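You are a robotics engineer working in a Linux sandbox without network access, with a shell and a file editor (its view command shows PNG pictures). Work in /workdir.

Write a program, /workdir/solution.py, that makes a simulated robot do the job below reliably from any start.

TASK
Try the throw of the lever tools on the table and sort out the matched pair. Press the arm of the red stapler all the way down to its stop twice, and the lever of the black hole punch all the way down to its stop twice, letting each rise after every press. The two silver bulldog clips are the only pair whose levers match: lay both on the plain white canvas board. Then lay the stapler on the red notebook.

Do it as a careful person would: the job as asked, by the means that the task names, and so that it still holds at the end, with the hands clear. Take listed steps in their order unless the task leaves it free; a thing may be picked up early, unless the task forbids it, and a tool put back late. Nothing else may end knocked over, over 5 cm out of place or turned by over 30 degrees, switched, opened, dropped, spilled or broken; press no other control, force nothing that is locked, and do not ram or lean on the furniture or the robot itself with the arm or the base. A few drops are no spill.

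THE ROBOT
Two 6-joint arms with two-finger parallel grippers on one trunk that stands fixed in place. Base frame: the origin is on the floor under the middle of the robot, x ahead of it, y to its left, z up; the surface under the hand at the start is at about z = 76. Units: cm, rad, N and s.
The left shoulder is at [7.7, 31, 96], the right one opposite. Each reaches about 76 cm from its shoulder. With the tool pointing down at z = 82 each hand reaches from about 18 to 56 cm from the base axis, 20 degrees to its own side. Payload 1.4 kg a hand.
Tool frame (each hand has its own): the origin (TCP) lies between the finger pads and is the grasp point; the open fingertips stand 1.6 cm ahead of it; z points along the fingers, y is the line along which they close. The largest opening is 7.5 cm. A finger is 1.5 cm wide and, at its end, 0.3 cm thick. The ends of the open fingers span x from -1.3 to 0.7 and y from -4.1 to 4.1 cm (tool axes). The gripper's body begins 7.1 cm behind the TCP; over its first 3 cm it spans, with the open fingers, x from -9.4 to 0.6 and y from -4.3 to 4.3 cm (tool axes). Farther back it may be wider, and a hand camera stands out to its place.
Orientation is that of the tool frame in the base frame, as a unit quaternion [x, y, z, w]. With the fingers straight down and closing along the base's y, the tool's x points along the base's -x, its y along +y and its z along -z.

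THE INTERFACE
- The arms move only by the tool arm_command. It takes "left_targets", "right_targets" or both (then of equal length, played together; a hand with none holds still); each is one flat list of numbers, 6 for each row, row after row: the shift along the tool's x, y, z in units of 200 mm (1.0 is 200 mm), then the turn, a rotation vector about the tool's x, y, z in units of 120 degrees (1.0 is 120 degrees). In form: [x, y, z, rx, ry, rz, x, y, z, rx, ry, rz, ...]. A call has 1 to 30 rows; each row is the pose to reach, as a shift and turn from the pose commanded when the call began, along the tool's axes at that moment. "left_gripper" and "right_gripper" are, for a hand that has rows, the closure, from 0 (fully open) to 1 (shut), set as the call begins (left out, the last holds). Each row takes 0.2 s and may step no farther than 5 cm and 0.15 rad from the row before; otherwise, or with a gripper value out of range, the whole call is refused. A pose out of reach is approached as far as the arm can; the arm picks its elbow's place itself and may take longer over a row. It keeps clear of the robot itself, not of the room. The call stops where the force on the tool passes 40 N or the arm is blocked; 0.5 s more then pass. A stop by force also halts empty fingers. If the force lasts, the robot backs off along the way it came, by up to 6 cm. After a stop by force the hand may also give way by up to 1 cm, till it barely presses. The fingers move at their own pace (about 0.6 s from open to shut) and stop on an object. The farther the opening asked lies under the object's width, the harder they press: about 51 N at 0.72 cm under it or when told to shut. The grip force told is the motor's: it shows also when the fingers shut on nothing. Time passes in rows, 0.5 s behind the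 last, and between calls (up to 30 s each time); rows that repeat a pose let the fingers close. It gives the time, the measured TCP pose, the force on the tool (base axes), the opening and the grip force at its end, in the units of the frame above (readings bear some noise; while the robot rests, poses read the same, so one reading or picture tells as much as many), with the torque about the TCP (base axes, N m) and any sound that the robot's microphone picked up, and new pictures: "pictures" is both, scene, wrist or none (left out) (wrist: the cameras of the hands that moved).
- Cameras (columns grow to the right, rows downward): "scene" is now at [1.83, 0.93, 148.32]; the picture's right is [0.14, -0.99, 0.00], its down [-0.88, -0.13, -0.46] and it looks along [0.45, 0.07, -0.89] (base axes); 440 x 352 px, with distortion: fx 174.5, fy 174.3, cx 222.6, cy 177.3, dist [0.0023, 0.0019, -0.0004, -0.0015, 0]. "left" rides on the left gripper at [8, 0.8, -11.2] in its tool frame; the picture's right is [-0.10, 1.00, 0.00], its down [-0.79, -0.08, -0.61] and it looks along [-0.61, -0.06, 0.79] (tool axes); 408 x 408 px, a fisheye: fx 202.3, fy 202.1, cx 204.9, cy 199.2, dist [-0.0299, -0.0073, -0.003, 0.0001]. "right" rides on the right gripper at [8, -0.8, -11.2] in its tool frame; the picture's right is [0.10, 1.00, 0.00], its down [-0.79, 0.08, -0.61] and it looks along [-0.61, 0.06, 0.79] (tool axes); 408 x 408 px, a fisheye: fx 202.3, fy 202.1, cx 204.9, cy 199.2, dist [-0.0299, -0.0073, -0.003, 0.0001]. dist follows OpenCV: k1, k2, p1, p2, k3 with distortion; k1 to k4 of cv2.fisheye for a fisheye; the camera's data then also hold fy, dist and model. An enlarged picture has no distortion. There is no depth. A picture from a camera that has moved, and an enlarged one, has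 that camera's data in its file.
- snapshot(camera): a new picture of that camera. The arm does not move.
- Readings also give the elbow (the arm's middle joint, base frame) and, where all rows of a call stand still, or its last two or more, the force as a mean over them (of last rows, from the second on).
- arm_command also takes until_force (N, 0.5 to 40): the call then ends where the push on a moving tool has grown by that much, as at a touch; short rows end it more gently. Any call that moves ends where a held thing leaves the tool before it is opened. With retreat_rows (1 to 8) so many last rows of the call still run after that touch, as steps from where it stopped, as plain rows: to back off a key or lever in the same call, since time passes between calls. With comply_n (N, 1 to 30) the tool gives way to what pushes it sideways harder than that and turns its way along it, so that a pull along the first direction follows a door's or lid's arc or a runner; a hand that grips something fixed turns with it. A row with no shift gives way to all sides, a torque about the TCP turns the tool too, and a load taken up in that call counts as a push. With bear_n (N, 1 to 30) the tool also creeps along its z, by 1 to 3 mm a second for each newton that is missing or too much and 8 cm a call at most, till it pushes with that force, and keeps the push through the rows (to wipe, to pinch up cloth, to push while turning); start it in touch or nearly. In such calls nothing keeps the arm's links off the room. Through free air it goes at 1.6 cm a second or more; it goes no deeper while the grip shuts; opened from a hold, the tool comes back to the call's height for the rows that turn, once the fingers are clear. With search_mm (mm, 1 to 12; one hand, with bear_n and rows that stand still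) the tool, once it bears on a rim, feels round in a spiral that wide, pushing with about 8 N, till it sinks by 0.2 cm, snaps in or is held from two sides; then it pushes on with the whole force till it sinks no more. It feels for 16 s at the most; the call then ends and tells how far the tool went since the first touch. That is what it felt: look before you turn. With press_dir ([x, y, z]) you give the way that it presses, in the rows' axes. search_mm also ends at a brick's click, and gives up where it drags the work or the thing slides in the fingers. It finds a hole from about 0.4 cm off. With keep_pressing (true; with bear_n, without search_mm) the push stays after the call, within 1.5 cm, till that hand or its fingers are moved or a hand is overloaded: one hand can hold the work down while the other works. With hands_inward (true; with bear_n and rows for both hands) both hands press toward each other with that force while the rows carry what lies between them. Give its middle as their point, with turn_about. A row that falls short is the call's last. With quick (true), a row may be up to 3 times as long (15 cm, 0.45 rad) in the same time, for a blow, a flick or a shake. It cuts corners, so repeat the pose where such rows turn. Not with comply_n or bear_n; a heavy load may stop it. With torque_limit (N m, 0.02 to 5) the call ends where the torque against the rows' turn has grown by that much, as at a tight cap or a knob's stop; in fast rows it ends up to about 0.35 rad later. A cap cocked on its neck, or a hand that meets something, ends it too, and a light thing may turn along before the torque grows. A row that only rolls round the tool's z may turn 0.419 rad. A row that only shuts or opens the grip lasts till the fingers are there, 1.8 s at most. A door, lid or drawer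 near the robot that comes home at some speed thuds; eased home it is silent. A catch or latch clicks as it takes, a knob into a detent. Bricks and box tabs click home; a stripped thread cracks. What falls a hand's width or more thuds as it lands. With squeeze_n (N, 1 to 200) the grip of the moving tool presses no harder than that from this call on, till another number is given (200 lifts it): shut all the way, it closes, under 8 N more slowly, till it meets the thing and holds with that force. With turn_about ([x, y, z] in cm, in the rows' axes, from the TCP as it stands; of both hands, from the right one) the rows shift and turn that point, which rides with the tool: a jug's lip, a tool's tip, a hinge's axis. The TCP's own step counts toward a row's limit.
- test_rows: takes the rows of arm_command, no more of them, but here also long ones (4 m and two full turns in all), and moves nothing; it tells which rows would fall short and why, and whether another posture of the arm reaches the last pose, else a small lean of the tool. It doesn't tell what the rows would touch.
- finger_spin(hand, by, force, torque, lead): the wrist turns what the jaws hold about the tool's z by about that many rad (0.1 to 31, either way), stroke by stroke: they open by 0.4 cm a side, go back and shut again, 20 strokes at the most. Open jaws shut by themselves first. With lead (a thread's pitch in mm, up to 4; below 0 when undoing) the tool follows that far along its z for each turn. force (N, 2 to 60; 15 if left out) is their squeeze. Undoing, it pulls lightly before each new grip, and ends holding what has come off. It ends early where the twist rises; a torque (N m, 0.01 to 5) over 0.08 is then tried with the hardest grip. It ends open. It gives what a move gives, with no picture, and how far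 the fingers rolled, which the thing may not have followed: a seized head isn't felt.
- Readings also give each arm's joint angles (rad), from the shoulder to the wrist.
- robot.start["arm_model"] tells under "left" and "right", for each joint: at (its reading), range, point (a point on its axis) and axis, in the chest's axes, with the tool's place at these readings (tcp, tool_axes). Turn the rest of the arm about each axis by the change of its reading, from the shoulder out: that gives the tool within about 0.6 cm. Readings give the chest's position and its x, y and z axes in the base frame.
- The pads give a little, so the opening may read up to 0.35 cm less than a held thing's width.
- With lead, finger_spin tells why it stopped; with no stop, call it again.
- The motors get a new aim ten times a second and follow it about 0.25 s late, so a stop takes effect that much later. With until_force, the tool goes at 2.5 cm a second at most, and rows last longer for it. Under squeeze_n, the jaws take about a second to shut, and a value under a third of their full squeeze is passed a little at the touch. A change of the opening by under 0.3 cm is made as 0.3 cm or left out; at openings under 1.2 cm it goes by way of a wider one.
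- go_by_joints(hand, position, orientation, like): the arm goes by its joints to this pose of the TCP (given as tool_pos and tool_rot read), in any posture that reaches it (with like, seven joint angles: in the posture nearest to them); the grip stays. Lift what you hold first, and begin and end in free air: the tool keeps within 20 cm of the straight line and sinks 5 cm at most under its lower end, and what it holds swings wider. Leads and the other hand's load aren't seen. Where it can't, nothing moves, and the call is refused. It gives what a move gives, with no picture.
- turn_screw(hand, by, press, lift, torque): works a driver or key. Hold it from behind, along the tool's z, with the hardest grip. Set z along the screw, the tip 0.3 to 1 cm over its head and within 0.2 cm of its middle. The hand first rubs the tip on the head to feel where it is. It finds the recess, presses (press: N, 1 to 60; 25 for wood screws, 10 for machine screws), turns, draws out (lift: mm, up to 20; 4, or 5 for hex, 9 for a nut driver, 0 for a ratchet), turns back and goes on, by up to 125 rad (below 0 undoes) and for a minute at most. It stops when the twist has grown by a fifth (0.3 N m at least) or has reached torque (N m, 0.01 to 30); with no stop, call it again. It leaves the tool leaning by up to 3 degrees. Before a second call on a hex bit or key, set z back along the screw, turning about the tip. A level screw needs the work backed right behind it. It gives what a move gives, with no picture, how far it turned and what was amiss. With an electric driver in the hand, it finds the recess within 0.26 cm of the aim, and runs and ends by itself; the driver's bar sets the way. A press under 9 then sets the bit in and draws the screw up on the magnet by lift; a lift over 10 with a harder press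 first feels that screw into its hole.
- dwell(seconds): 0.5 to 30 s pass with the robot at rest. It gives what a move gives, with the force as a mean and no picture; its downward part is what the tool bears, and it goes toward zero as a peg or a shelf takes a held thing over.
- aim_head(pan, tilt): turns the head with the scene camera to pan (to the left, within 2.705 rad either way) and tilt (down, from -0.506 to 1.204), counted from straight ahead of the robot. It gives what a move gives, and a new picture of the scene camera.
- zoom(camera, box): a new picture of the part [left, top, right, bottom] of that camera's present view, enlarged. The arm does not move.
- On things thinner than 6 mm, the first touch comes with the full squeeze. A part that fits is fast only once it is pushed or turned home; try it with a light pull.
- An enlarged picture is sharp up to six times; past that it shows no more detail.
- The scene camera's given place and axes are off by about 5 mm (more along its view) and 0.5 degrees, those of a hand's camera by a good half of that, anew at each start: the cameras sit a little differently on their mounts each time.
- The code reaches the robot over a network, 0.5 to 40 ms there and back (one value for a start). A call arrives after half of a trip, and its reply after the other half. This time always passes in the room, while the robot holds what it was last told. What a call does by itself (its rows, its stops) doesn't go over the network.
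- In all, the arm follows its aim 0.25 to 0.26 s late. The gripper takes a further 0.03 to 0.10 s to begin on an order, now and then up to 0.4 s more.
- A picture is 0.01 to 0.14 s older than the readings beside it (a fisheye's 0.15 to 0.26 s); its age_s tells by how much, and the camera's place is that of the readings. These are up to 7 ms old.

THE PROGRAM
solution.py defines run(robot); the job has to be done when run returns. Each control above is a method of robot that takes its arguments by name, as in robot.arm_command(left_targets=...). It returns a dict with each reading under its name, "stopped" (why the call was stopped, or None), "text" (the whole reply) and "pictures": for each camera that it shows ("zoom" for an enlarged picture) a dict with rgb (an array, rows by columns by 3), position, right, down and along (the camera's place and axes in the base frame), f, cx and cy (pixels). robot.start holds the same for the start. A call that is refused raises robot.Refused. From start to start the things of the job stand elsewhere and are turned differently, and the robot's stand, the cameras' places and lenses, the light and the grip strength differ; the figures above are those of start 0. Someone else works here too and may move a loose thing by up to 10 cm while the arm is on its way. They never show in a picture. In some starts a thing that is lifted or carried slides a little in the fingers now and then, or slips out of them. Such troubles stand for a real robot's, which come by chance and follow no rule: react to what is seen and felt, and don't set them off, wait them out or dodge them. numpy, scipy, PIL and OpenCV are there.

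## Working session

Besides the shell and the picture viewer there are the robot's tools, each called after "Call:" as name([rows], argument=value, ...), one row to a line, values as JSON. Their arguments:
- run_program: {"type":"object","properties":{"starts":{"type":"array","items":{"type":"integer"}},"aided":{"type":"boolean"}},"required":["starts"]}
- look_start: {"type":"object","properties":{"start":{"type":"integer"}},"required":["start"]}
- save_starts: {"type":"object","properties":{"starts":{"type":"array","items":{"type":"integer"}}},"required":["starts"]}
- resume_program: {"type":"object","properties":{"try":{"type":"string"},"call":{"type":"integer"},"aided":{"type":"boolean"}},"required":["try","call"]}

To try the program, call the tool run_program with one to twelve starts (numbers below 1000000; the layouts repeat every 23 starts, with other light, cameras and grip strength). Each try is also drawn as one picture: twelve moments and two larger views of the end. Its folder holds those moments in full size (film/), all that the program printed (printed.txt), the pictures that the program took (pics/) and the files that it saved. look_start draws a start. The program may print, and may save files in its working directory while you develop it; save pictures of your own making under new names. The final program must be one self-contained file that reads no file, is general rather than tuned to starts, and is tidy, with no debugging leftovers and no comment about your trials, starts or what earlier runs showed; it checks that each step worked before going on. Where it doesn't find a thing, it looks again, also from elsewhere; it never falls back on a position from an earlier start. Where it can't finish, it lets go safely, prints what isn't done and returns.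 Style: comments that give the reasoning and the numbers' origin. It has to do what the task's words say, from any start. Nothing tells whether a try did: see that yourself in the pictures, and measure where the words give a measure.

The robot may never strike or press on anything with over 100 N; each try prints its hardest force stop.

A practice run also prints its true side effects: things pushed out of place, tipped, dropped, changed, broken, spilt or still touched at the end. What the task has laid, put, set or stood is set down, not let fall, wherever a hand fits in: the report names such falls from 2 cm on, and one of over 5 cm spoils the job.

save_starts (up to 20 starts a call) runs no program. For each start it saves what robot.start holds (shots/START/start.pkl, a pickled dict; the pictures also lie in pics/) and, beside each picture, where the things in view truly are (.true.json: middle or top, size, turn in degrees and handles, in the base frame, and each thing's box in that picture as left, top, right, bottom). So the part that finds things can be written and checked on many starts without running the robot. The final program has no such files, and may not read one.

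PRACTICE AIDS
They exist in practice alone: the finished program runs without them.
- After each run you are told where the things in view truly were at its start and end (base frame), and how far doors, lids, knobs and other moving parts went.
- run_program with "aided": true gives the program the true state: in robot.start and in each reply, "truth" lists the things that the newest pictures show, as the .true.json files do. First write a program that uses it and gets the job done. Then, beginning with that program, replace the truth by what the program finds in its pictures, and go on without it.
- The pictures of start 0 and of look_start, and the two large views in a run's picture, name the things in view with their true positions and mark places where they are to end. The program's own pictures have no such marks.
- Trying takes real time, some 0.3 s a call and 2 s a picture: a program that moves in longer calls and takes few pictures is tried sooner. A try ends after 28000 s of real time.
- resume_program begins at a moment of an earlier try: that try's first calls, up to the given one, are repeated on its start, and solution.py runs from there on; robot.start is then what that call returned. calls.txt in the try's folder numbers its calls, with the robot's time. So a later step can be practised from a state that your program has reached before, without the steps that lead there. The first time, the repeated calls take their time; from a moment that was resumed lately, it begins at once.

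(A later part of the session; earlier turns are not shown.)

```bash
cd /workdir; cat src/3_find.py src/4_arm.py
```

```text
# ---------------------------------------------------------------- finding things

# Least likeness at which a thing counts as found.
FOUND = {"stapler": 0.55, "hole punch": 0.55, "clip": 0.42, "board": 0.5, "notebook": 0.5}


class Outline:
    """How a thing at a pose would look in a camera, within a window of its picture."""

    def __init__(self, cam, kind, pose, base=0.0):
        parts = [(colour, project(cam, placed(corners + base * UP, pose))) for colour, corners in SHAPES[kind]]
        corners = np.clip(np.concatenate([pixels for _, pixels in parts]), -100, 700)
        # The thing is compared with a rim of about 0.9 cm around it.
        rim = int(np.clip(0.9 * np.linalg.norm(np.ptp(project(cam, placed([(0, 0, 0), (0, 0.7, 0), (0.7, 0, 0)], pose)), axis=0)), 3, 10))
        self.low = np.floor(corners.min(0)).astype(int) - rim - 1
        self.size = np.ceil(corners.max(0)).astype(int) + rim + 2 - self.low
        self.names = list(dict.fromkeys(colour for colour, _ in parts))
        # Drawn three times too large and then reduced, so that the edges lie between pixels.
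        labels = np.zeros(3 * self.size[::-1], np.uint8)
        for colour, pixels in parts:
            paint(labels, 3 * (pixels - self.low) + 1, 1 + self.names.index(colour))
        self.areas = np.dstack([cv2.resize((labels == 1 + i).astype(np.float32), tuple(self.size),
                                           interpolation=cv2.INTER_AREA) for i in range(len(self.names))])
        whole = self.areas.sum(2)
        self.rim = grow(whole > 0.5, rim) * (1 - whole)
        self.edges = edges(blur(self.areas, 0.6), 0.5)

    def window(self, image, spare):
        image = image.view(np.uint8) if image.dtype == bool else image
        return cv2.warpAffine(image, np.c_[np.eye(2), spare - self.low], tuple(self.size + 2 * spare),
                              flags=cv2.INTER_NEAREST).astype(np.float32)

    def likeness(self, view, spare=0):
        """From 0 to 1, for all shifts up to spare pixels: half of it for the colours being
        inside the outline and not around it, half for edges that run along it."""
        seen = self.window(view.seen, spare)

        def total(image, weights):
            if spare:
                return cv2.matchTemplate(image, weights.astype(np.float32), cv2.TM_CCORR)
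            return np.array([[(image * weights).sum()]])

        def share(value, weights):
            # What is hidden doesn't count, but at least half of the thing has to show.
            return value / np.maximum(total(seen, weights), 0.5 * weights.sum() + 1e-6)

        whole, colour = self.areas.sum(2), 0
        for name, area in zip(self.names, np.moveaxis(self.areas, 2, 0)):
            image = self.window(view.colour[name], spare) * seen
            colour += share(total(image, area), whole) - (
                share(total(image, self.rim), self.rim) * area.sum() / (whole.sum() + 1e-6))
        along = total(self.window(view.edges, spare) * seen[..., None], self.edges)
        return (colour + share(along, np.linalg.norm(self.edges, axis=2))) / 2


def refine(view, kind, pose, base=0.0, steps=(0.4, 0.2, 0.1)):
    """Climbs from pose to the best fit nearby. Returns the likeness and the pose."""
    def likeness(trial):
        return Outline(view.cam, kind, trial, base).likeness(view).item()

    # A turn is scaled so that it moves the thing's ends as far as a shift does.
    radius = max(np.abs(corners[:, :2]).max() for _, corners in SHAPES[kind])
    moves = [s * m for m in np.diag([1, 1, 1 / radius]) for s in (1, -1)]
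    best = likeness(pose), np.array(pose, float)
    for step in steps:
        for _ in range(6):
            trials = [best[1] + step * spin(move, pose[2]) for move in moves]
            better = max(((likeness(trial), trial) for trial in trials), key=lambda fit: fit[0])
            if better[0] <= best[0]:
                break
            best = better
    return best


def fit_near(view, kind, spot, base=0.0):
    """The best fit at any yaw within a few cm of spot, in a view from above."""
    spare = int(MAP_SCALE * (2 if kind == "clip" else 4))
    fits = []
    for yaw in np.radians(np.arange(0, 180 if kind in TARGETS else 360, 10 if kind == "clip" else 6)):
        likeness = Outline(view.cam, kind, (*spot, yaw), base).likeness(view, spare)
        shift = np.array(np.unravel_index(likeness.argmax(), likeness.shape)) - spare
        fits.append((likeness.max(), (*(spot - shift / MAP_SCALE), yaw)))
    fits.sort(reverse=True)
    if fits[0][0] < 0.6 * FOUND[kind]:
        return fits[0][0], np.array(fits[0][1])
    # An outline can fit nearly as well the other way round, so the best such pose competes.
    other = next(pose for _, pose in fits if abs(wrap(pose[2] - fits[0][1][2])) > 0.7)
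    return max((refine(view, kind, pose, base) for pose in (fits[0][1], other)), key=lambda fit: fit[0])


def likely_spots(view, kind, free, count):
    """The strongest patches of the thing's main colour and about its size."""
    width = {"clip": 1.2, "stapler": 1.5}.get(kind, 3.0) * MAP_SCALE
    image = view.colour[SHAPES[kind][-1][0]] * free
    if kind == "board":
        # The paper is nearly as white, but a little darker in blue.
        image = image * view.colours[..., 2]
    strength = blur(image, width) - 0.5 * blur(image, 2.5 * width)
    # Nothing of the job is out of the arms' reach, while much clutter is.
    reach = np.hypot(MAP_POINTS[..., 0] - 6, np.abs(MAP_POINTS[..., 1]) - 30)
    strength *= (reach < {"clip": 66, "notebook": 90}.get(kind, 74)) & (np.abs(MAP_POINTS[..., 1]) < 44)
    spots = []
    for _ in range(count):
        row, col = np.unravel_index(strength.argmax(), strength.shape)
        if strength[row, col] < 0.08:
            break
        spots.append(MAP_POINTS[row, col, :2])
        cv2.circle(strength, (int(col), int(row)), int(2.5 * width), 0, -1)
    return spots


def cover(view, kind, pose, base=0.0):
    """The pixels of a view that a thing hides."""
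    mask = np.zeros(view.seen.shape, np.uint8)
    for _, corners in SHAPES[kind]:
        paint(mask, project(view.cam, placed(corners + base * UP, pose)), 1)
    return mask > 0


def inset(points, target, pose):
    """How far points (..., 2) lie inside the edges of the board or notebook."""
    return (TARGETS[target][0] - np.abs(spin(points - pose[:2], -pose[2]))).min(-1)


def support(things, spot):
    """Height above the table of the surface at spot."""
    return max([height for target, (_, height) in TARGETS.items()
                for pose in things.get(target, ()) if inset(np.asarray(spot[:2]), target, pose) > 0], default=0.0)


def find_things(view, hints):
    """All things of the job in a view from above, as lists of poses by kind. hints are
    where things were seen or laid last; they are tried too, and have to fit like any other."""
    things, free = {}, view.seen.copy()
    for kind, wanted, tries in (("notebook", 1, 3), ("board", 1, 3), ("hole punch", 1, 3),
                                ("stapler", 1, 6), ("clip", 2, 10)):
        fits = [refine(view, kind, pose, support(things, pose)) for pose in hints.get(kind, ())]
        if sum(likeness > FOUND[kind] + 0.15 for likeness, _ in fits) < wanted:
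            fits += [fit_near(view, kind, spot, support(things, spot))
                     for spot in likely_spots(view, kind, free, tries)]
        things[kind] = []
        for likeness, pose in sorted(fits, key=lambda fit: -fit[0]):
            DEBUG("fit", kind, round(float(likeness), 2), np.round(pose, 2))
            hidden = cover(view, kind, pose, support(things, pose))
            apart = all(np.hypot(*(pose - other)[:2]) > 2.5 for other in things[kind])
            # A clip's outline also fits parts of the larger dark things.
            alone = kind != "clip" or (hidden & free).sum() > 0.5 * hidden.sum()
            if likeness > FOUND[kind] and apart and alone and len(things[kind]) < wanted:
                things[kind].append(pose)
                if kind in ("hole punch", "stapler"):
                    free &= ~grow(hidden, 3)
    return things


# ---------------------------------------------------------------- the arms

# Lengths and joint ranges from robot.start["arm_model"]. The joints are counted as: swing,
# upper arm from the vertical, elbow from straight, wrist pitch, wrist yaw, roll.
UPPER_ARM, FOREARM, WRIST_LINK = 26.4, 25.22, 7.38
TCP_FROM_WRIST = np.array([4.43, 0, 16.64])
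JOINT_LOW = np.array([-2.0, -1.53, 0.15, -1.53, -1.53, -2.05])
JOINT_HIGH = np.array([2.0, 2.05, 2.81, 1.53, 1.53, 2.05])

# Expected sizes of what puts the readings off: the six joints' zeros, then a shift and a
# turn at the tool (the hand camera's mount), then the same at the table (the head camera's).
ERROR_SIZES = np.repeat([0.02, 0.04, 0.5, 0.02, 0.8, 0.01], 3)
# Scatter of one measured hand pose: shift, turn.
SIGHTING_NOISE = np.repeat([0.15, 0.005], 3)


def tool_axes(pose):
    """Columns x, y, z of the tool. At yaw 0 the hand camera is on the robot's side;
    tilt swings the fingers forward, away from the camera."""
    yaw, tilt = pose[..., 3], pose[..., 4]
    c, s, zero = np.cos(tilt), np.sin(tilt), np.zeros_like(tilt)
    columns = ([-c, zero, -s], [zero, zero + 1, zero], [s, zero, -c])
    return np.stack([spin(np.stack(column, -1), yaw) for column in columns], -1)


def carried(points, pose):
    """Points given in the tool's axes, in the base frame: (..., points, 3)."""
    return points @ np.swapaxes(tool_axes(pose), -1, -2) + pose[..., None, :3]


def raised(pose, height, back=0.0):
    """The hand's pose higher up, drawn back along the fingers by the share back."""
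    pose = np.array(pose, float)
    behind = -back * height * np.tan(pose[..., 4])
    pose[..., :3] += np.stack([behind * np.cos(pose[..., 3]), behind * np.sin(pose[..., 3]),
                               height + 0 * behind], -1)
    return pose


class Arm:
    """An arm's geometry, and what has been learned about the error of its readings."""

    def __init__(self, name, start):
        self.name = name
        self.side = 1 if name == "left" else -1
        model, chest = start["arm_model"][name], np.array(start["chest position"])
        self.root = chest + (*model["point"][0][:2], model["point"][1][2])
        self.sightings = []
        self.errors = np.zeros(len(ERROR_SIZES))

    def solve(self, position, axes):
        """Joint angles for a tool pose, with a point on each joint's axis and that axis.
        Out of reach, the elbow's angle is negative by 0.1 for each cm that is missing."""
        wrist = position - axes @ TCP_FROM_WRIST
        swing = np.arctan2(wrist[..., 1] - self.root[1], wrist[..., 0] - self.root[0])
        out, across = spin(np.array([1.0, 0, 0]), swing), spin(np.array([0, 1.0, 0]), swing)

        def lean(angle):
            return np.sin(angle)[..., None] * out + np.cos(angle)[..., None] * UP

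        along = axes[..., 2]
        pitch = np.arctan2(dot(along, out), along[..., 2]) % (2 * np.pi)
        shoulder, knuckle = self.root + 2 * out, wrist - WRIST_LINK * lean(pitch)
        span = np.linalg.norm(knuckle - shoulder, axis=-1)
        bend = np.arccos(np.clip((span ** 2 - UPPER_ARM ** 2 - FOREARM ** 2) / (2 * UPPER_ARM * FOREARM), -1, 1))
        upper = np.arctan2(dot(knuckle - shoulder, out), (knuckle - shoulder)[..., 2]) - np.arctan2(
            FOREARM * np.sin(bend), UPPER_ARM + FOREARM * np.cos(bend))
        pivot = lean(pitch + np.pi / 2)
        angles = np.stack([swing, upper, bend - 0.1 * np.maximum(span - UPPER_ARM - FOREARM, 0),
                           pitch - upper - bend - 0.24, np.arcsin(np.clip(dot(along, across), -1, 1)),
                           np.arctan2(dot(axes[..., 1], pivot), dot(axes[..., 0], pivot))], -1)
        points = [self.root, shoulder, shoulder + UPPER_ARM * lean(upper), knuckle, wrist, wrist]
        return angles, points, [UP, across, across, across, pivot, along]

    def error_effects(self, position, axes):
        """The tool's shift and turn for one unit of each error: (..., 6, errors)."""
        _, points, directions = self.solve(position, axes)
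        own, fixed = list(np.moveaxis(axes, -1, 0)), list(np.eye(3))
        effects = [(np.cross(d, position - p), d) for p, d in zip(points, directions)]
        effects += [(d, 0 * d) for d in own] + [(0 * d, d) for d in own]
        effects += [(d, 0 * d) for d in fixed] + [(np.cross(d, position - (45, 0, TABLE)), d) for d in fixed]
        return np.stack([np.concatenate([part + 0 * position for part in pair], -1) for pair in effects], -1)

    def error_at(self, position, axes):
        return self.error_effects(position, axes) @ self.errors

    def learn(self, position, axes, error):
        """Takes in one measured error at a true pose. The newest one counts most, since the
        hand is about to work right there."""
        self.sightings.append((self.error_effects(position, axes), error))
        weights = [1 / SIGHTING_NOISE] * (len(self.sightings) - 1) + [4 / SIGHTING_NOISE]
        a = np.concatenate([w[:, None] * e * ERROR_SIZES for w, (e, _) in zip(weights, self.sightings)])
        b = np.concatenate([w * e for w, (_, e) in zip(weights, self.sightings)])
        self.errors = ERROR_SIZES * np.linalg.solve(a.T @ a + np.eye(len(ERROR_SIZES)), a.T @ b)

    def as_read(self, pose):
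        """The readings at which the hand truly has this pose."""
        position, axes = pose[..., :3], tool_axes(pose)
        error = self.error_at(position, axes)
        return position - error[..., :3], turn(-error[..., 3:].reshape(-1, 3)).reshape(axes.shape) @ axes

    def as_true(self, position, axes):
        true = position, axes
        for _ in range(3):
            error = self.error_at(*true)
            true = position + error[:3], turn(error[3:]) @ axes
        return true

    def margin(self, pose):
        """How far the nearest joint is from its end at these poses; negative if out of reach."""
        angles, points, _ = self.solve(*self.as_read(pose))
        # The wrist also has to stay 16 cm from the trunk's axis.
        from_trunk = np.minimum(*(np.hypot(p[..., 0], p[..., 1]) for p in points[3:5]))
        return np.minimum(np.minimum(angles - JOINT_LOW, JOINT_HIGH - angles).min(-1), 0.1 * (from_trunk - 16))

    def unwound(self, pose):
        """The same poses, their yaw within half a turn of the way the arm points. Between two
        such poses the wrist rolls the way that stays within its range."""
        pose = np.array(pose, float)
        swing = np.arctan2(pose[..., 1] - self.root[1], pose[..., 0] - self.root[0])
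        pose[..., 3] = swing + wrap(pose[..., 3] - swing)
        return pose


class Hand(Arm):
    """An arm that moves. Rows count from the commanded pose, so that is kept track of."""

    def __init__(self, name, robot):
        super().__init__(name, robot.start)
        self.robot, self.reply = robot, robot.start
        self.resync()

    def reading(self):
        return (np.array(self.reply[self.name + "_tool_pos"]),
                Rotation.from_quat(self.reply[self.name + "_tool_rot"]).as_matrix())

    def position(self):
        return self.as_true(*self.reading())[0]

    def opening(self):
        return self.reply[self.name + "_grip_width"]

    def push(self):
        """The upward force on the tool."""
        return self.reply.get(self.name + "_mean force", self.reply[self.name + "_ft_force"])[2]

    def resync(self):
        """Takes the pose where the hand has come to rest for the commanded one."""
        self.command = self.reading()
        position, axes = self.as_true(*self.command)
        self.aim = self.unwound(np.r_[position, np.arctan2(-axes[0, 1], axes[1, 1]),
                                      np.arctan2(-axes[2, 0], -axes[2, 2])])

    def move(self, *poses, pace=3.0, rest=0, opening=None, picture=False):
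        """Goes through poses in straight lines at pace cm a row, then rests for rest rows."""
        path = [self.aim]
        for pose in poses:
            change = pose - path[-1]
            count = int(max(np.linalg.norm(change[:3]) / pace, np.hypot(*change[3:]) / min(0.11, 0.05 * pace))) + 1
            path += list(np.linspace(path[-1], pose, count + 1)[1:])
        path = np.array(path[1:] + path[-1:] * rest)
        for first in range(0, len(path), 30):
            part = path[first:first + 30]
            (positions, axes), (origin, frame) = self.as_read(part), self.command
            rows = np.c_[(positions - origin) @ frame / 20,
                         Rotation.from_matrix(frame.T @ axes).as_rotvec() / np.radians(120)]
            order = {self.name + "_targets": rows.ravel().tolist()}
            if opening is not None:
                order[self.name + "_gripper"] = float(np.clip(1 - opening / 7.5, 0, 1))
            if picture and first + 30 >= len(path):
                order["pictures"] = "wrist"
            self.reply = self.robot.arm_command(**order)
            DEBUG("move", self.name, self.reply["clock"], part[-1].round(2), "err", (self.position() - part[-1, :3]).round(2), "F", self.reply[self.name + "_ft_force"], "w", self.opening(), self.reply["stopped"], self.reply.get("heard", ""), [l for l in self.reply["text"].split("\n") if "reach" in l or "short" in l])
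            if self.reply["stopped"] or "short by" in self.reply["text"]:
                self.resync()
                raise Setback(f"the {self.name} arm stopped: {self.reply['stopped'] or 'out of reach'}")
            self.aim, self.command = part[-1], (positions[-1], axes[-1])

    def settle(self, pose, tolerance=0.2):
        """Takes out what friction and load leave between the hand and the pose. More than
        1.6 cm is not that: the hand is then caught on something."""
        for _ in range(3):
            miss = np.linalg.norm(self.position() - pose[:3])
            if miss < tolerance:
                return
            if miss > 1.6 + tolerance:
                raise Setback(f"the {self.name} hand is held up by something")
            self.resync()
            self.move(pose, rest=1)

    def grip(self, opening):
        # The fingers take up to 0.4 s to begin and 0.6 s to travel.
        self.move(rest=4, opening=opening)

    def hides(self, cam, shape):
        """The pixels of the hand camera's picture that show the hand itself."""
        position, axes = self.reading()
        mask = np.zeros(shape, np.uint8)
        for side in (-1, 1):
            for depths in (FINGER[:2, 0], FINGER[1:, 0]):
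                paint(mask, project(cam, finger_points(self.opening(), side, depths) @ axes.T + position), 1)
        # Below the fingers' roots the picture shows little but the gripper and the room.
        mask[int(project(cam, position + axes @ (0.8, 0, -6.0))[1]):] = 1
        return grow(mask, 8)

    def look(self, table, held=None):
        """Learns the hand's true pose from the picture of the last move, and returns that
        picture as a View. held: the parts of a thing in the fingers, in the tool's axes."""
        cam = self.reply["pictures"][self.name]
        rgb, (position, axes) = cam["rgb"].astype(np.float32), self.reading()
        hidden = self.hides(cam, rgb.shape[:2]).astype(np.uint8)
        for corners in held or ():
            thing = np.zeros_like(hidden)
            paint(thing, project(cam, corners @ axes.T + position), 1)
            hidden |= grow(thing, 12)
        pixels = pixel_grid(hidden.shape)
        # The fisheye's circle is dark beyond 1.05 focal lengths from its middle.
        seen = (hidden == 0) & (np.linalg.norm(pixels - (cam["cx"], cam["cy"]), axis=2) < 1.02 * cam["f"])

        def corrected():
            true_position, true_axes = self.as_true(position, axes)
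            twist = true_axes @ axes.T
            shift = true_position + twist @ (cam["position"] - position) - cam["position"]
            return shifted(cam, np.r_[shift, Rotation.from_matrix(twist).as_rotvec()])

        guess, (true_position, true_axes) = corrected(), self.as_true(position, axes)
        change = register(guess, seen, table)
        DEBUG("register", self.name, None if change is None else np.r_[change[:3], np.degrees(change[3:])].round(2))
        # Once the errors are roughly known, a large change can only be a false match.
        if change is not None and (len(self.sightings) < 2 or (
                np.linalg.norm(change[:3]) < 1.5 and np.linalg.norm(change[3:]) < 0.06)):
            twist = turn(change[3:])
            true_position = guess["position"] + change[:3] + twist @ (true_position - guess["position"])
            true_axes = twist @ true_axes
            self.learn(true_position, true_axes, np.r_[
                true_position - position, Rotation.from_matrix(true_axes @ axes.T).as_rotvec()])
        cam = corrected()
        # The colours are matched to the map's on the table close to the hand.
        points = on_table(cam, pixels)
        mapped = sample(table.cam, table.colours, points)
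        on_top = sample(table.cam, table.seen, points) > 0.99
        usable = seen & on_top & (mapped.min(2) > 0.6) & (np.linalg.norm(points - position, axis=2) < 30)
        if usable.sum() < 500:
            raise Setback(f"the {self.name} hand's camera doesn't see the table")
        colours = rgb * np.median(mapped[usable] / (rgb[usable] + 1), 0)
        # Off the table, what is dark may be the floor as well as a thing.
        return View(cam, colours, seen & (on_top | (colours[..., 0] > 0.75)))
```

```bash
cd /workdir; cat src/5_plan.py src/6_job.py; cat dev/build.sh dev/dbg.py dev/t.py
```

```text
# ---------------------------------------------------------------- planning

# The hand travels with its lowest point 3 cm over the tallest thing, the punch.
TRAVEL = TABLE + 12.5
# From this far over a grasp or a lever, the hand camera checks the thing a last time.
HOVER = 4.5
# The tool's point that goes to a lever: the middle of the shut fingertips.
FINGERTIP = np.array([-0.3, 0, 1.6])

# Where a lever is pressed (the thing's own x), its height there at rest and at its stop
# (9 and 16 degrees about hinges 11 and 6.5 cm away), and the push to be reached. The
# springs alone take 6 and 14 N.
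LEVERS = {"stapler": (-4.8, 5.65, 3.95, 14.0), "hole punch": (-3.4, 7.1, 4.9, 23.0)}

# How things are held: the thing's own point, the tool's point that goes there, the shifts
# along the thing and the tilts to choose from, the width between the fingers, and the
# heights to carry it at. Clips are taken by their two ends, which leaves the levers alone;
# the stapler by the sides of its arm, since that gives the camera room when the hand
# tilts to reach far.
GRASPS = {
    "clip": dict(point=(0.7, 0, 0.95), pad=(-0.3, 0, 1.0), shifts=(0,),
                 tilts=(0, 0.15, 0.3, 0.45, 0.6), width=5.1, heights=(2.0, 3.0, 4.5, 7.0, 9.5)),
    "stapler": dict(point=(0.5, 0, 4.0), pad=(-0.3, 0, 0), shifts=(0, -1.5, 1.5, -3, 3),
                    tilts=(0, 0.3, 0.5, 0.62, 0.72, 0.8, 0.87), width=3.6, heights=(3.2, 4.5, 7.0, 9.5)),
}
# To let go, the fingers open by this much.
RELEASE = 1.6


class Obstacles:
    """The distance to the nearest thing on the table, on a grid of half a cm."""

    def __init__(self, table, things, without=None):
        heights = np.zeros(MAP_SIZE, np.float32)
        known = np.zeros(MAP_SIZE, bool)
        for kind, poses in things.items():
            for pose in poses:
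                base = 0.0 if kind in TARGETS else support(things, pose)
                known |= cover(table, kind, pose, base)
                for _, corners in SHAPES[kind] if pose is not without and kind != "board" else ():
                    part = np.zeros(MAP_SIZE, np.float32)
                    paint(part, project(table.cam, placed(corners * (1, 1, 0), pose)), base + corners[:, 2].max())
                    heights = np.maximum(heights, part)
        # Any other sizeable red or dark patch may be a paint tube or the like, 3 cm high.
        other = (np.maximum(table.colour["red"], table.colour["dark"]) > 0.5) & shrink(table.seen, 6) & ~grow(known, 6)
        self.things = self.distances(heights)
        self.clutter = self.distances(3.0 * grow(shrink(other, 6), 6))

    @staticmethod
    def distances(heights):
        filled = heights[::3, ::3, None] > np.arange(0.25, 14, 0.5)
        if not filled.any():
            return np.full(filled.shape, 20.0)
        return ndimage.distance_transform_edt(~filled, 0.5) - 0.25

    def clearance(self, points):
        """The least distance of points (..., n, 3) from anything. Clutter is only a guess, so
        it never counts as a certain collision."""
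        cell = np.rint(np.stack([MAP_X[1] - points[..., 0], MAP_Y[1] - points[..., 1],
                                 points[..., 2] - TABLE - 0.25], -1) * 2).astype(int)
        cell = tuple(np.moveaxis(np.clip(cell, 0, np.array(self.things.shape) - 1), -1, 0))
        return np.minimum(self.things[cell], np.maximum(self.clutter[cell], 0.6)).min(-1)

    def room(self, pose, points):
        """The clearance of the hand at these poses; its camera has to clear the table too."""
        camera = carried(HAND_CAMERA, pose)[..., 2].min(-1) - TABLE
        return np.minimum(self.clearance(carried(points, pose)), camera)


def strain(margin):
    """The cost of a joint margin: none from 0.3 rad on, forbidding under 0.04."""
    return np.where(margin < 0.04, np.inf, 4 * ramp(margin, 0.3, 0.04) ** 2)


def crowding(room):
    """The cost of a clearance: none from 2 cm on, forbidding under 0.3."""
    return np.where(room < 0.3, np.inf, 6 * ramp(room, 2.0, 0.3) ** 2)


def approach(pose):
    """The way down to a pose: at travel height, and at the hover."""
    hover = raised(pose, HOVER, 0.4)
    return raised(hover, np.maximum(TRAVEL - hover[..., 2], 0.5), 0.4), hover


def hand_pose(arm, point, pad, yaw, tilt):
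    """The poses at which the tool's point pad is at point."""
    pose = np.stack(np.broadcast_arrays(*np.moveaxis(point, -1, 0), yaw, tilt), -1).astype(float)
    pose[..., :3] -= tool_axes(pose) @ np.asarray(pad, float)
    return arm.unwound(pose)


def reach_cost(arm, pose):
    return strain(np.min([arm.margin(p) for p in (pose, *approach(pose))], 0))


def press_pose(arm, kind, thing, turned, tilt):
    """The shut fingertips just touching the lever; tilted, they touch with their rear corner."""
    x, height = LEVERS[kind][:2]
    return hand_pose(arm, placed((x, 0, height), thing) + np.multiply.outer(np.sin(tilt), UP),
                     FINGERTIP, thing[2] + turned, tilt)


def plan_press(arms, kind, thing, obstacles, penalty):
    """Returns the arm, and the hand's turn against the thing and its tilt."""
    turned, tilt = np.mgrid[0:2 * np.pi:np.pi / 12, 0:0.7:0.13].reshape(2, -1)
    options = []
    for arm in arms:
        pose = press_pose(arm, kind, thing, turned, tilt)
        # Upright is best; so is the fingertips' 2 cm edge lying across the lever.
        cost = (reach_cost(arm, pose) + crowding(obstacles.room(raised(pose, -2.5), hand_points(0)))
                + 5 * tilt + 0.7 * np.abs(np.cos(turned)) + penalty.get(arm.name, 0)
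                + 0.02 * np.hypot(*(thing - arm.root)[:2]))
        options += zip(cost, [arm] * len(cost), turned, tilt)
    cost, *choice = min(options, key=lambda option: option[0])
    if not np.isfinite(cost):
        raise Setback(f"no hand reaches the {kind}")
    return choice


class Grasp:
    """One way to hold a thing: with which arm, which way round, where and how tilted."""

    def __init__(self, arm, kind, flip, shift, tilt):
        self.arm, self.kind, self.flip, self.shift, self.tilt = arm, kind, flip, shift, tilt
        self.width = GRASPS[kind]["width"]
        # Closer to its hinge, the stapler's arm is lower.
        self.point = np.array(GRASPS[kind]["point"]) + shift * np.array([1, 0, -0.12])
        pose = self.pose(np.zeros(3), 0.0)
        self.parts = [(corners + TABLE * UP - pose[:3]) @ tool_axes(pose) for _, corners in SHAPES[kind]]
        # The corners of the parts, and points between them, stand for the thing in collisions.
        self.points = np.concatenate([share * part + (1 - share) * np.roll(part, 2, 0)
                                      for part in self.parts for share in (1, 0.67, 0.33)])

    def pose(self, thing, base):
        """The hand's poses for a thing at poses (..., 3) on a surface base over the table."""
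        point = spin(self.point, thing[..., 2]) + np.stack(np.broadcast_arrays(
            thing[..., 0], thing[..., 1], TABLE + base), -1)
        return hand_pose(self.arm, point, GRASPS[self.kind]["pad"], thing[..., 2] + self.flip, self.tilt)


def footprint(kind, pose):
    return spin(FOOTPRINTS[kind], pose[..., None, 2]) + pose[..., None, :2]


def lies_on(kind, pose, target, target_pose):
    """A clip has to be wholly on the board; the stapler may jut out a little at one end."""
    return inset(footprint(kind, pose), target, target_pose).min() > {"clip": -0.1, "stapler": -2.8}[kind]


def berths(kind, target, target_pose, other):
    """Poses for a thing on its target, and their costs. other: a clip that is yet to come."""
    (half_x, half_y), _ = TARGETS[target]
    local = np.mgrid[-half_x + 2:half_x - 1.9, -half_y + 2:half_y - 1.9:0.8, 0:2 * np.pi:np.pi / 12].reshape(3, -1).T
    poses = spin(local, target_pose[2]) + target_pose
    inside = inset(footprint(kind, poses), target, target_pose).min(-1)
    cost = 1.5 * (2 - np.minimum(inside, 2)) + 3 * np.maximum(0.5 - inside, 0) + 0.05 * np.hypot(*local.T[:2])
    cost[inside < {"clip": 0.5, "stapler": -2.0}[kind]] = np.inf
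    if other is not None:
        # The first clip keeps to one half of the board, best the one far from the second.
        lengthwise = footprint(kind, local)[..., 1] * np.sign(local[:, 1:2])
        cost += np.where(lengthwise.min(-1) < 0.9, 20, 0) - 0.15 * np.hypot(*(poses - other).T[:2])
    return poses[np.isfinite(cost)], cost[np.isfinite(cost)] - cost.min()


def plan_route(grasp, start, end, obstacles, things):
    """The cheapest level way between two hand poses: low, so that a thing that slips doesn't
    fall far, and round what is in the way. Returns the cost and the poses to pass."""
    points = np.r_[hand_points(grasp.width), grasp.points]
    across = spin(np.r_[(end - start)[:2], 0], np.pi / 2)
    across = np.r_[across / (np.linalg.norm(across) + 1e-6), 0, 0]
    # Between the things there is table; farther out there may be none.
    hull = cv2.convexHull(np.array([pose[:2] for poses in things.values() for pose in poses], np.float32))
    level = grasp.pose(np.zeros(3), 0.0)[2]
    best = np.inf, None
    for height in GRASPS[grasp.kind]["heights"]:
        first, last = raised(start, level + height - start[2]), raised(end, level + height - end[2])
        for detour in (0, 4, -4, 8, -8, 13, -13):
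            cost = 0.3 * height + 4 * (height > 5) + 0.1 * abs(detour)
            middle = grasp.arm.unwound((first + last) / 2 + detour * across)
            if cost >= best[0] or (detour and cv2.pointPolygonTest(hull, tuple(middle[:2]), True) < -3):
                continue
            path = np.r_[np.linspace(first, middle, 16), np.linspace(middle, last, 16)]
            cost += strain(grasp.arm.margin(path).min()) + crowding(obstacles.room(path, points).min())
            if cost < best[0]:
                best = cost, (first, middle, last)
    return best


def plan_transfer(arms, kind, thing, spots, costs, base, obstacles, things, penalty):
    """The best Grasp, the thing's pose among spots (on a surface of height base) and the route."""
    way, options = GRASPS[kind], []
    for grasp in (Grasp(arm, kind, flip, shift, tilt) for arm in arms for flip in (0, np.pi)
                  for shift in way["shifts"] for tilt in way["tilts"]):
        arm, start = grasp.arm, grasp.pose(thing, support(things, thing))
        descent = np.linspace(start, approach(start)[1], 4)
        cost = (reach_cost(arm, start) + crowding(obstacles.room(descent, hand_points(7.5)).min())
                + 2 * grasp.tilt ** 2 + 0.5 * abs(grasp.shift) + penalty.get((arm.name, grasp.flip), 0))
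        if not np.isfinite(cost):
            continue
        ends = grasp.pose(spots, base)
        total = cost + costs + 0.15 * np.abs(ends[:, 3] - start[3])
        # The thing's own clearance is taken at carrying height, clear of what it is laid on.
        total += crowding(obstacles.clearance(carried(grasp.points, ends) + 2 * UP * (base > 1)))
        # The bare geometry sorts out most poses; only the best of the rest get the full check.
        angles = arm.solve(ends[:, :3], tool_axes(ends))[0]
        rough = total + strain(np.minimum(angles - JOINT_LOW, JOINT_HIGH - angles).min(-1) + 0.05)
        few = np.argsort(rough)[:150]
        total = total[few] + reach_cost(arm, ends[few]) + crowding(
            obstacles.room(ends[few], hand_points(grasp.width + RELEASE)))
        options += [(total[i], grasp, spots[few[i]], start, ends[few[i]]) for i in np.argsort(total)[:12:2]]
    best = np.inf, None
    for cost, grasp, spot, start, end in sorted(options, key=lambda option: option[0])[:40]:
        if cost + 0.3 * way["heights"][0] < best[0]:
            extra, route = plan_route(grasp, start, end, obstacles, things)
            if cost + extra < best[0]:
                best = cost + extra, (grasp, spot, route)
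    DEBUG("plan", kind, best[0], best[1] and (best[1][0].arm.name, best[1][0].flip, best[1][0].shift, best[1][0].tilt, best[1][1].round(2), np.round(best[1][2], 1).tolist()))
    return best[1]


# ---------------------------------------------------------------- the job

class Job:
    def __init__(self, robot):
        self.robot = robot
        self.hands = [Hand(name, robot) for name in ("left", "right")]
        self.table, self.things = None, {}
        self.presses = {"stapler": 0, "hole punch": 0}
        self.penalty = {}

    # -- looking

    def withdraw(self, hand):
        """Up from the things, then aside, out of the head camera's way."""
        aside = np.array([24, 43 * hand.side, TABLE + 21, 0.4 * hand.side, 0.15])
        if np.abs(hand.aim - aside).max() < 0.1:
            return
        if hand.aim[2] < TRAVEL - 0.5:
            self.try_moves(hand, raised(hand.aim, TRAVEL - hand.aim[2], 0.4), pace=2)
        self.try_moves(hand, aside, opening=7.5)

    @staticmethod
    def try_moves(hand, pose, **options):
        """A move that may fall short at a joint's end; it is then taken up from there."""
        for _ in range(3):
            try:
                return hand.move(pose, **options)
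            except Setback as trouble:
                DEBUG("try_moves", trouble)

    def survey(self, pan=0.0, tilt=1.0):
        """Maps the table with the head camera and finds the things on it."""
        for hand in self.hands:
            self.withdraw(hand)
        whole = self.robot.aim_head(pan=pan, tilt=tilt)["pictures"]["scene"]
        tiles, size = [], whole["rgb"].shape[1::-1]
        for xs in ((MAP_X[0] + 2, 52), (47, MAP_X[1])):
            for ys in ((MAP_Y[0] + 2, 3), (-3, MAP_Y[1] - 2)):
                corners = np.clip(project(whole, [(x, y, TABLE) for x in xs for y in ys]), 0, size)
                box = np.r_[np.floor(corners.min(0)), np.ceil(corners.max(0))].astype(int)
                tiles.append(self.robot.zoom(camera="scene", box=box.tolist())["pictures"]["zoom"])
        self.table = make_map(whole, tiles)
        self.things = find_things(self.table, self.things)
        DEBUG("things", {k: np.round(v, 2).tolist() for k, v in self.things.items()})

    def look_from_above(self, hand, y=12.0, yaw=0.0):
        hand.move(np.array([36, y * hand.side, TABLE + 16, yaw * hand.side, 0.1]), rest=2, opening=7.5, picture=True)
        return hand.look(self.table)

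    def find(self, *kinds):
        """Surveys the table; what is missing is sought again with the hands' cameras."""
        def missing():
            return [kind for kind in kinds if len(self.things[kind]) < (2 if kind == "clip" else 1)]

        self.survey()
        for hand in self.hands:
            if not hand.sightings:
                self.look_from_above(hand)
                self.withdraw(hand)
        if missing():
            self.survey(pan=0.25, tilt=0.9)
        for hand, y, yaw in [(hand, *place) for place in ((22, 0.0), (8, -0.9)) for hand in self.hands]:
            if not missing():
                return
            found = find_things(self.look_from_above(hand, y, yaw).top_down(), {})
            self.withdraw(hand)
            for kind in missing():
                new = [pose for pose in found[kind]
                       if all(np.hypot(*(pose - old)[:2]) > 3 for old in self.things[kind])]
                self.things[kind] = (self.things[kind] + new)[:2 if kind == "clip" else 1]
        if missing():
            raise Setback("can't find the " + " or the ".join(missing()))

    def confirm(self, view, kind, pose, base):
        """The thing's pose from close by. Raises if it is no longer where it was seen."""
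        likeness, seen = refine(view, kind, pose, base)
        DEBUG("confirm", kind, round(likeness, 2), (seen - pose).round(2))
        if likeness < FOUND[kind] - 0.1 or np.hypot(*(seen - pose)[:2]) > 1.2 or abs(seen[2] - pose[2]) > 0.2:
            raise Setback(f"the {kind} is not where it was")
        return seen

    def come_over(self, hand, pose, opening, kind, thing):
        """Brings the hand to the hover over pose, and returns the thing's pose seen from there."""
        high, hover = approach(pose)
        hand.move(high, opening=opening)
        hand.move(hover, pace=1.5, rest=2, picture=True)
        return self.confirm(hand.look(self.table), kind, thing, support(self.things, thing))

    # -- pressing

    def press_twice(self, kind):
        thing = self.things[kind][0]
        obstacles = Obstacles(self.table, self.things, without=thing)
        hand, turned, tilt = plan_press(self.hands, kind, thing, obstacles, self.penalty)
        DEBUG("press plan", hand.name, turned, tilt)
        self.penalty[hand.name] = self.penalty.get(hand.name, 0) + 0.3
        base = support(self.things, thing)
        while self.presses[kind] < 2:
            pose = raised(press_pose(hand, kind, thing, turned, tilt), base)
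            thing = self.come_over(hand, pose, 0, kind, thing)
            self.press(hand, kind, raised(press_pose(hand, kind, thing, turned, tilt), base))

    def press(self, hand, kind, touch):
        """One stroke down to the stop and up again. The arm is a spring of about 4 N/cm, so
        the command goes on, a cm at a time, until more force brings no more travel."""
        _, top, bottom, firm = LEVERS[kind]
        ready = raised(touch, 1.2)
        hand.move(ready, pace=1.0, rest=1)
        hand.settle(ready)
        try:
            stroke = []
            for depth in np.arange(1.0, 15.0):
                hand.move(raised(touch, -depth), pace=0.6, rest=2)
                offset, force = hand.position() - touch[:3], hand.push()
                stroke.append((force, -offset[2]))
                if -offset[2] > top - bottom + 1.2 or np.hypot(*offset[:2]) > 2.0:
                    raise Setback(f"the fingers missed the {kind}'s lever")
                # At the stop, 4 N more move the hand by under 0.25 cm; on the spring alone
                # they move it by 0.7 cm or more.
                lighter = [travel for push, travel in stroke if push < force - 4]
                if force > firm and lighter and stroke[-1][1] - lighter[-1] < 0.35:
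                    DEBUG("stroke", np.round(stroke, 2).tolist())
                    if stroke[-1][1] < top - bottom - 1.0:
                        raise Setback(f"the {kind}'s lever stopped too early")
                    self.presses[kind] += 1
                    return
                if force > 33:
                    break
            raise Setback(f"the {kind}'s lever didn't reach its stop")
        finally:
            # Slowly up and off the lever, which rises under the fingers.
            hand.move(raised(touch, 2.0), pace=1.2, rest=2)

    # -- carrying

    def transfer(self, kind, thing, target, other=None):
        target_pose, base = self.things[target][0], TARGETS[target][1]
        obstacles = Obstacles(self.table, self.things, without=thing)
        plan = plan_transfer(self.hands, kind, thing, *berths(kind, target, target_pose, other), base,
                             obstacles, self.things, self.penalty)
        if plan is None:
            raise Setback(f"no hand can bring the {kind} to the {target}")
        grasp, spot, route = plan
        hand, floor = grasp.arm, support(self.things, thing)
        self.penalty[hand.name, grasp.flip] = self.penalty.get((hand.name, grasp.flip), 0) + 0.3
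        seen = self.come_over(hand, grasp.pose(thing, floor), 7.5, kind, thing)
        start = grasp.pose(seen, floor)
        self.pick(grasp, start)
        hand.move(route[0], pace=1.0, rest=1)
        self.check_held(grasp)
        hand.settle(route[0], 0.4)
        hand.move(*route[1:], pace=1.8, rest=2, picture=True)
        self.check_held(grasp)
        try:
            self.confirm(hand.look(self.table, grasp.parts), target, target_pose, 0.0)
        except Setback:
            # The way just come is known to be free; the thing goes back until all is seen anew.
            hand.move(*route[1::-1], pace=1.8, rest=1)
            self.set_down(grasp, start)
            raise
        self.set_down(grasp, grasp.pose(spot, base))
        self.things[kind] = [spot if pose is thing else pose for pose in self.things[kind]]

    def pick(self, grasp, pose):
        hand = grasp.arm
        # The last correction sideways is made before the fingers are beside the thing.
        near = raised(pose, 2.2, 0.4)
        hand.move(near, pace=1.0, rest=1)
        hand.settle(near, 0.25)
        hand.move(pose, pace=0.7, rest=1)
        hand.settle(pose, 0.25)
        hand.grip(0)
        DEBUG("gripped", hand.opening())
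        if abs(hand.opening() - grasp.width) > 0.7:
            raise Setback(f"the fingers didn't get the {grasp.kind} squarely")

    @staticmethod
    def check_held(grasp):
        if grasp.arm.opening() < grasp.width - 1.5:
            raise Setback(f"the {grasp.kind} has slipped out")

    @staticmethod
    def set_down(grasp, pose):
        """The command goes a little below the surface, so the thing rests there when let go."""
        hand = grasp.arm
        hand.settle(raised(pose, hand.aim[2] - pose[2]), 0.3)
        for depth in (0.4, 0.9, 1.4):
            hand.move(raised(pose, -depth), pace=0.6, rest=1)
            if hand.position()[2] < pose[2] + 0.1:
                break
        hand.grip(grasp.width + RELEASE)
        hand.move(approach(pose)[1], pace=1.0)

    def let_go(self):
        """After a setback: opens any hand that is down among the things."""
        for hand in self.hands:
            if hand.aim[2] < TRAVEL - 0.5 and hand.opening() < 7:
                self.try_moves(hand, hand.aim, rest=4, opening=7.5)

    # -- the order of the steps

    def next_step(self):
        """Looks, and does the first step that is still open. Returns False if there is none."""
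        for kind, count in self.presses.items():
            if count < 2:
                self.find(kind)
                self.press_twice(kind)
                return True
        self.find("clip", "board", "stapler", "notebook")
        board, notebook, stapler = (self.things[kind][0] for kind in ("board", "notebook", "stapler"))
        loose = [clip for clip in self.things["clip"] if not lies_on("clip", clip, "board", board)]
        if loose:
            loose.sort(key=lambda clip: np.hypot(*(clip - board)[:2]))
            self.transfer("clip", loose[0], "board", *loose[1:])
        elif not lies_on("stapler", stapler, "notebook", notebook):
            self.transfer("stapler", stapler, "notebook")
        else:
            return False
        return True


def run(robot):
    job = Job(robot)
    for _ in range(12):
        try:
            if not job.next_step():
                print("Done.")
                return
        except Setback as trouble:
            print("Setback:", trouble)
            DEBUG("SETBACK", trouble)
            job.let_go()
    print("Not done.")
cd /workdir; cat src/[1-6]_*.py > dev/sol.py; cat dev/sol.py dev/dbg.py > solution.py


# ---- development harness
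import pickle as _pk, time as _tm, traceback as _tb
_LOG = []
def DEBUG(*a):
    with open('log.txt', 'a') as f: print(len(_LOG), *a, file=f)
class _Rec:
    def __init__(s, r): s._r = r; s.start = r.start; s.Refused = r.Refused
    def __getattr__(s, n):
        def f(**k):
            o = getattr(s._r, n)(**k); _LOG.append((n, k, o)); return o
        return f
_run = run
def run(robot):
    np.set_printoptions(suppress=True, linewidth=250)
    try: _run(_Rec(robot))
    finally: _pk.dump((robot.start, _LOG), open('log.pkl', 'wb'))
import pickle,time,sys
src=''.join(open(f'/workdir/src/{n}.py').read() for n in('1_head','2_cam','3_find'))
L=[]
def DEBUG(*a): L.append(a)
exec(src)
from mont import mont
ims=[]
for r in('006_start2','006_start7','006_start18','007_start23','008_start5'):
    st,lg=pickle.load(open(f'/workdir/runs/{r}/log.pkl','rb'))
    T=[o['pictures']['zoom'] for n,t,k,o in lg if t=='tile']; W=[o['pictures']['scene'] for n,t,k,o in lg if t=='scene'][0]
    t0=time.time(); V=make_map(W,T); L.clear(); th=find_things(V,{}); print(r,round(time.time()-t0,1))
    names={'clip':'bulldog clip','notebook':'spare journal','board':'white canvas board'}
    tr=st['truth']+sum([o.get('truth',[]) for n,t,k,o in lg],[])
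    for k,ps in th.items():
        e=[]
        for p in ps:
            t=min([t for t in tr if t['name']==names.get(k,k)],key=lambda t:np.hypot(*(p[:2]-t['centre'][:2])))
            e.append(np.r_[p[:2]-t['centre'][:2],np.degrees(wrap(p[2]-np.radians(t['yaw']+90*(k=='hole punch'))))].round(1).tolist())
        print('  ',k,e,[a[2] for a in L if a[1]==k])
    im=(np.clip(V.colours*[180,140,100],0,255)*(.5+.5*V.seen[...,None])).astype(np.uint8)[...,::-1].copy()
    for k,ps in th.items():
        for p in ps: cv2.drawContours(im,cv2.findContours(cover(V,k,p).astype(np.uint8),0,2)[0],-1,(0,255,0),1)
    ims.append(im)
ims.append((np.dstack([V.colour[k] for k in('white','dark','red')])*255).astype(np.uint8))
cv2.imwrite('a.png',mont(ims,3))
```

```bash
cd /workdir; ls shots/0 shots/0/pics runs runs/008_start5; cat shots/5/pics/*scene*.true.json | head -c 3000; cat dev/m.py dev/mont.py
```

```text
runs:
002_start1
004_start0
005_start0
006_start18
006_start2
006_start7
007_start23
008_start5

runs/008_start5:
calls.txt
film
film.png
log.pkl
log.txt
pics
printed.txt
solution.py

shots/0:
pics
start.pkl

shots/0/pics:
000_left.json
000_left.png
000_left.true.json
000_right.json
000_right.png
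000_right.true.json
000_scene.json
000_scene.png
000_scene.true.json
{"time_s": 0.0, "things": [{"name": "stapler arm", "centre": [33.2, 12.8, 80.1], "handles": [[37.2, 11.5, 81.6]], "moves": "turns", "axis": [0.3, 0.95, 0.0], "pivot": [27.8, 14.5, 78.4], "now": -0.0, "shut_open": [0.0, 9.0], "box": [189, 172, 208, 202]}, {"name": "hole punch lever", "centre": [63.6, -18.5, 81.8], "handles": [[61.7, -20.3, 83.2]], "moves": "turns", "axis": [0.71, -0.71, 0.0], "pivot": [66.4, -15.7, 79.5], "now": -0.0, "shut_open": [0.0, 16.0], "box": [256, 129, 270, 138]}, {"name": "bulldog clip", "centre": [38.2, 0.4, 76.8], "size": [4.4, 5.1, 1.6], "yaw": 100.0, "tilt": 0, "foot_top_z": [76.0, 77.6], "box": [223, 177, 232, 188]}, {"name": "white canvas board", "centre": [45.4, -12.0, 76.1], "size": [10.0, 15.0, 0.3], "yaw": 130.0, "tilt": 0, "foot_top_z": [76.0, 76.3], "box": [236, 156, 271, 188]}, {"name": "bulldog clip", "centre": [50.1, -21.9, 76.8], "size": [4.4, 5.1, 1.6], "yaw": -12.0, "tilt": 0, "foot_top_z": [76.0, 77.6]}, {"name": "stapler", "centre": [33.4, 12.7, 77.6], "size": [15.0, 3.8, 3.2], "yaw": 162.0, "tilt": 0, "foot_top_z": [76.0, 79.2], "box": [190, 177, 210, 206]}, {"name": "spare journal", "centre": [71.7, 1.4, 76.7], "size": [15.5, 21.0, 1.3], "yaw": 150.0, "tilt": 0, "foot_top_z": [76.1, 77.4], "box": [206, 114, 251, 147]}, {"name": "clip lever", "centre": [38.0, 1.6, 77.3], "moves": "turns", "axis": [0.99, 0.17, 0.0], "pivot": [38.1, 0.8, 76.9], "now": -31.0, "shut_open": [-31.0, 30.0], "box": [223, 177, 229, 188]}, {"name": "ribbon offcut", "centre": [42.6, 24.4, 76.2], "corners": [[45.0, 24.5, 76.2], [40.7, 25.5, 76.2], [40.1, 24.3, 76.2], [44.5, 23.2, 76.2]], "top_z": 76.3, "own_corners": [[40.1, 24.3, 76.2], [44.5, 23.2, 76.2], [45.0, 24.5, 76.2], [40.7, 25.5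, 76.2]], "lies_open": 1.0}, {"name": "large peach paint tube", "centre": [52.8, 30.1, 77.4], "size": [5.8, 3.5, 16.7], "yaw": -45.0, "tilt": 85, "foot_top_z": [74.9, 79.9], "box": [160, 142, 185, 166]}, {"name": "large pink paint tube", "centre": [56.2, 26.1, 77.4], "size": [5.8, 3.5, 16.6], "yaw": -37.0, "tilt": 85, "foot_top_z": [74.9, 79.9]}, {"name": "white mixing dish", "centre": [36.4, 46.3, 77.7], "size": [7.6, 7.4, 3.3], "yaw": -45.0, "tilt": 0, "foot_top_z": [76.0, 79.3], "box": [120, 170, 137, 185]}, {"name": "tube cap", "centre": [62.6, 28.4, 77.9], "size": [3.1, 3.1, 1.9], "yaw": 145.0, "tilt": 83, "foot_top_z": [76.2, 79.5]}, {"name": "hole punch", "centre": [64.3, -17.7, 78.0], "size": [11.5, 10.5, 3.8], "yaw": -45.0, "tilt": 1, "foot_top_z": [76.0, 79.9], "box": [249, 129, 266, 143]}]}import sys,cv2,glob
sys.path.insert(0,'/workdir/dev')
from mont import mont
# usage: m.py out ncols scale files...
out,n,sc=sys.argv[1],int(sys.argv[2]),float(sys.argv[3])
ims=[]
for f in sys.argv[4:]:
    i=cv2.imread(f); i=cv2.resize(i,None,fx=sc,fy=sc,interpolation=cv2.INTER_CUBIC if sc>1 else cv2.INTER_AREA)
    cv2.putText(i,f.split('/')[-1][:-4],(3,14),0,0.5,(0,255,255),1); ims.append(i)
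cv2.imwrite(out,mont(ims,n))
import pickle,cv2,numpy as np,sys
def mont(ims,n):
    h=max(i.shape[0] for i in ims); w=max(i.shape[1] for i in ims)
    r=(len(ims)+n-1)//n
    o=np.zeros((r*h,n*w,3),np.uint8)
    for k,i in enumerate(ims):
        o[(k//n)*h:(k//n)*h+i.shape[0],(k%n)*w:(k%n)*w+i.shape[1]]=i
    return o
if __name__=='__main__':
  for b in range(2):
    ims=[]
    for s in range(b*12,b*12+12):
        d=pickle.load(open(f'shots/{s}/start.pkl','rb'))
        i=d['pictures']['scene']['rgb'][...,::-1].copy()
        cv2.putText(i,str(s),(5,20),0,0.7,(0,255,255),2)
        ims.append(i)
    cv2.imwrite(f'dev/m{b}.png',mont(ims,4))
```

```bash
cd /workdir; sh dev/build.sh; python -c "import ast;ast.parse(open('solution.py').read())"
```

```text
(no output)
```

Call:
run_program(starts=[0], aided=true)

```text
start 0: the program ran to its end; ended at 417 s after 252 calls; force stops 0; side effects: none; picture: runs/009_start0/film.png
truly, at the start (base frame, cm): stapler arm middle [46.7, 19.5, 80.1], turned to -0.0 degrees (shut 0.0, open 9.0); hole punch lever middle [46.9, -23.0, 81.8], turned to -0.0 degrees (shut 0.0, open 16.0); bulldog clip middle [30.1, -1.4, 76.8], turned -70.0 degrees; white canvas board middle [39.5, 2.0, 76.1], turned -175.0 degrees; bulldog clip middle [29.8, -21.5, 76.8], turned 104.0 degrees; stapler middle [46.8, 19.4, 77.6], turned 123.0 degrees; spare journal middle [64.1, -6.4, 76.7], turned 85.0 degrees; clip lever middle [29.5, -20.3, 77.3], turned to -31.0 degrees (shut -31.0, open 30.0); clip lever middle [30.5, -2.5, 77.3], turned to -31.0 degrees (shut -31.0, open 30.0); hole punch middle [48.0, -23.0, 78.0], turned -90.0 degrees
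truly, at the end (base frame, cm): stapler arm middle [39.1, 19.0, 80.1], turned to -0.0 degrees (shut 0.0, open 9.0); hole punch lever middle [47.0, -23.0, 81.8], turned to -0.0 degrees (shut 0.0, open 16.0); bulldog clip middle [39.2, 4.9, 77.1], turned -85.0 degrees; white canvas board middle [39.5, 2.0, 76.1], turned -175.0 degrees; bulldog clip middle [40.1, -0.7, 77.1], turned -84.0 degrees; stapler middle [39.2, 18.9, 77.6], turned 119.0 degrees; spare journal middle [64.1, -6.4, 76.7], turned 85.0 degrees; clip lever middle [39.3, 3.7, 77.6], turned to -31.0 degrees (shut -31.0, open 30.0); clip lever middle [40.2, -1.9, 77.6], turned to -31.0 degrees (shut -31.0, open 30.0); ribbon offcut middle [62.3, 22.1, 76.2], its own corners [[60.5, 23.8, 76.2], [62.8, 19.9, 76.2], [64.1, 20.4, 76.2], [61.8, 24.3, 76.2]], 100% lying open; large peach paint tube middle [73.6, 19.0, 77.4], turned -90.0 degrees; large pink paint tube middle [73.2, 13.7, 77.4], turned -82.0 degrees; hole punch middle [48.0, -23.0, 78.0], turned -90.0 degrees; white mixing dish middle [73.5, 42.0, 77.7], turned -90.0 degrees; tube cap middle [79.3, 10.8, 77.9], turned 100.0 degrees; nozzle cap middle [82.4, 15.0, 78.3], turned -82.0 degrees
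truly, parts that move: stapler arm turns from 0 (shut) to 9 (open) degrees: -0 at the start, -0 to 9 on the way, -0 at the end; hole punch lever turns from 0 (shut) to 16 (open) degrees: -0 at the start, -0 to 16 on the way, -0 at the end; clip lever turns from -31 (shut) to 30 (open) degrees: -31 at the start, -31 to -31 on the way, -31 at the end; clip lever turns from -31 (shut) to 30 (open) degrees: -31 at the start, -31 to -31 on the way, -31 at the end; clip lever turns from -31 (shut) to 30 (open) degrees: -31 at the start, -31 to -31 on the way, -31 at the end; wide flat brush bristles turns from -45 (shut) to 45 (open) degrees: 0.1 at the start, 0.1 to 0.1 on the way, 0.1 at the end; clip lever turns from -31 (shut) to 30 (open) degrees: -31 at the start, -31 to -31 on the way, -31 at the end; clip lever turns from -31 (shut) to 30 (open) degrees: -31 at the start, -31 to -31 on the way, -31 at the end
Setback: the left hand is held up by something
Setback: the left hand is held up by something
Setback: the left hand is held up by something
Setback: the left hand is held up by something
Setback: the left hand is held up by something
Setback: the notebook is not where it was
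Setback: the notebook is not where it was
Setback: the left arm stopped: out of reach
Not done.
```

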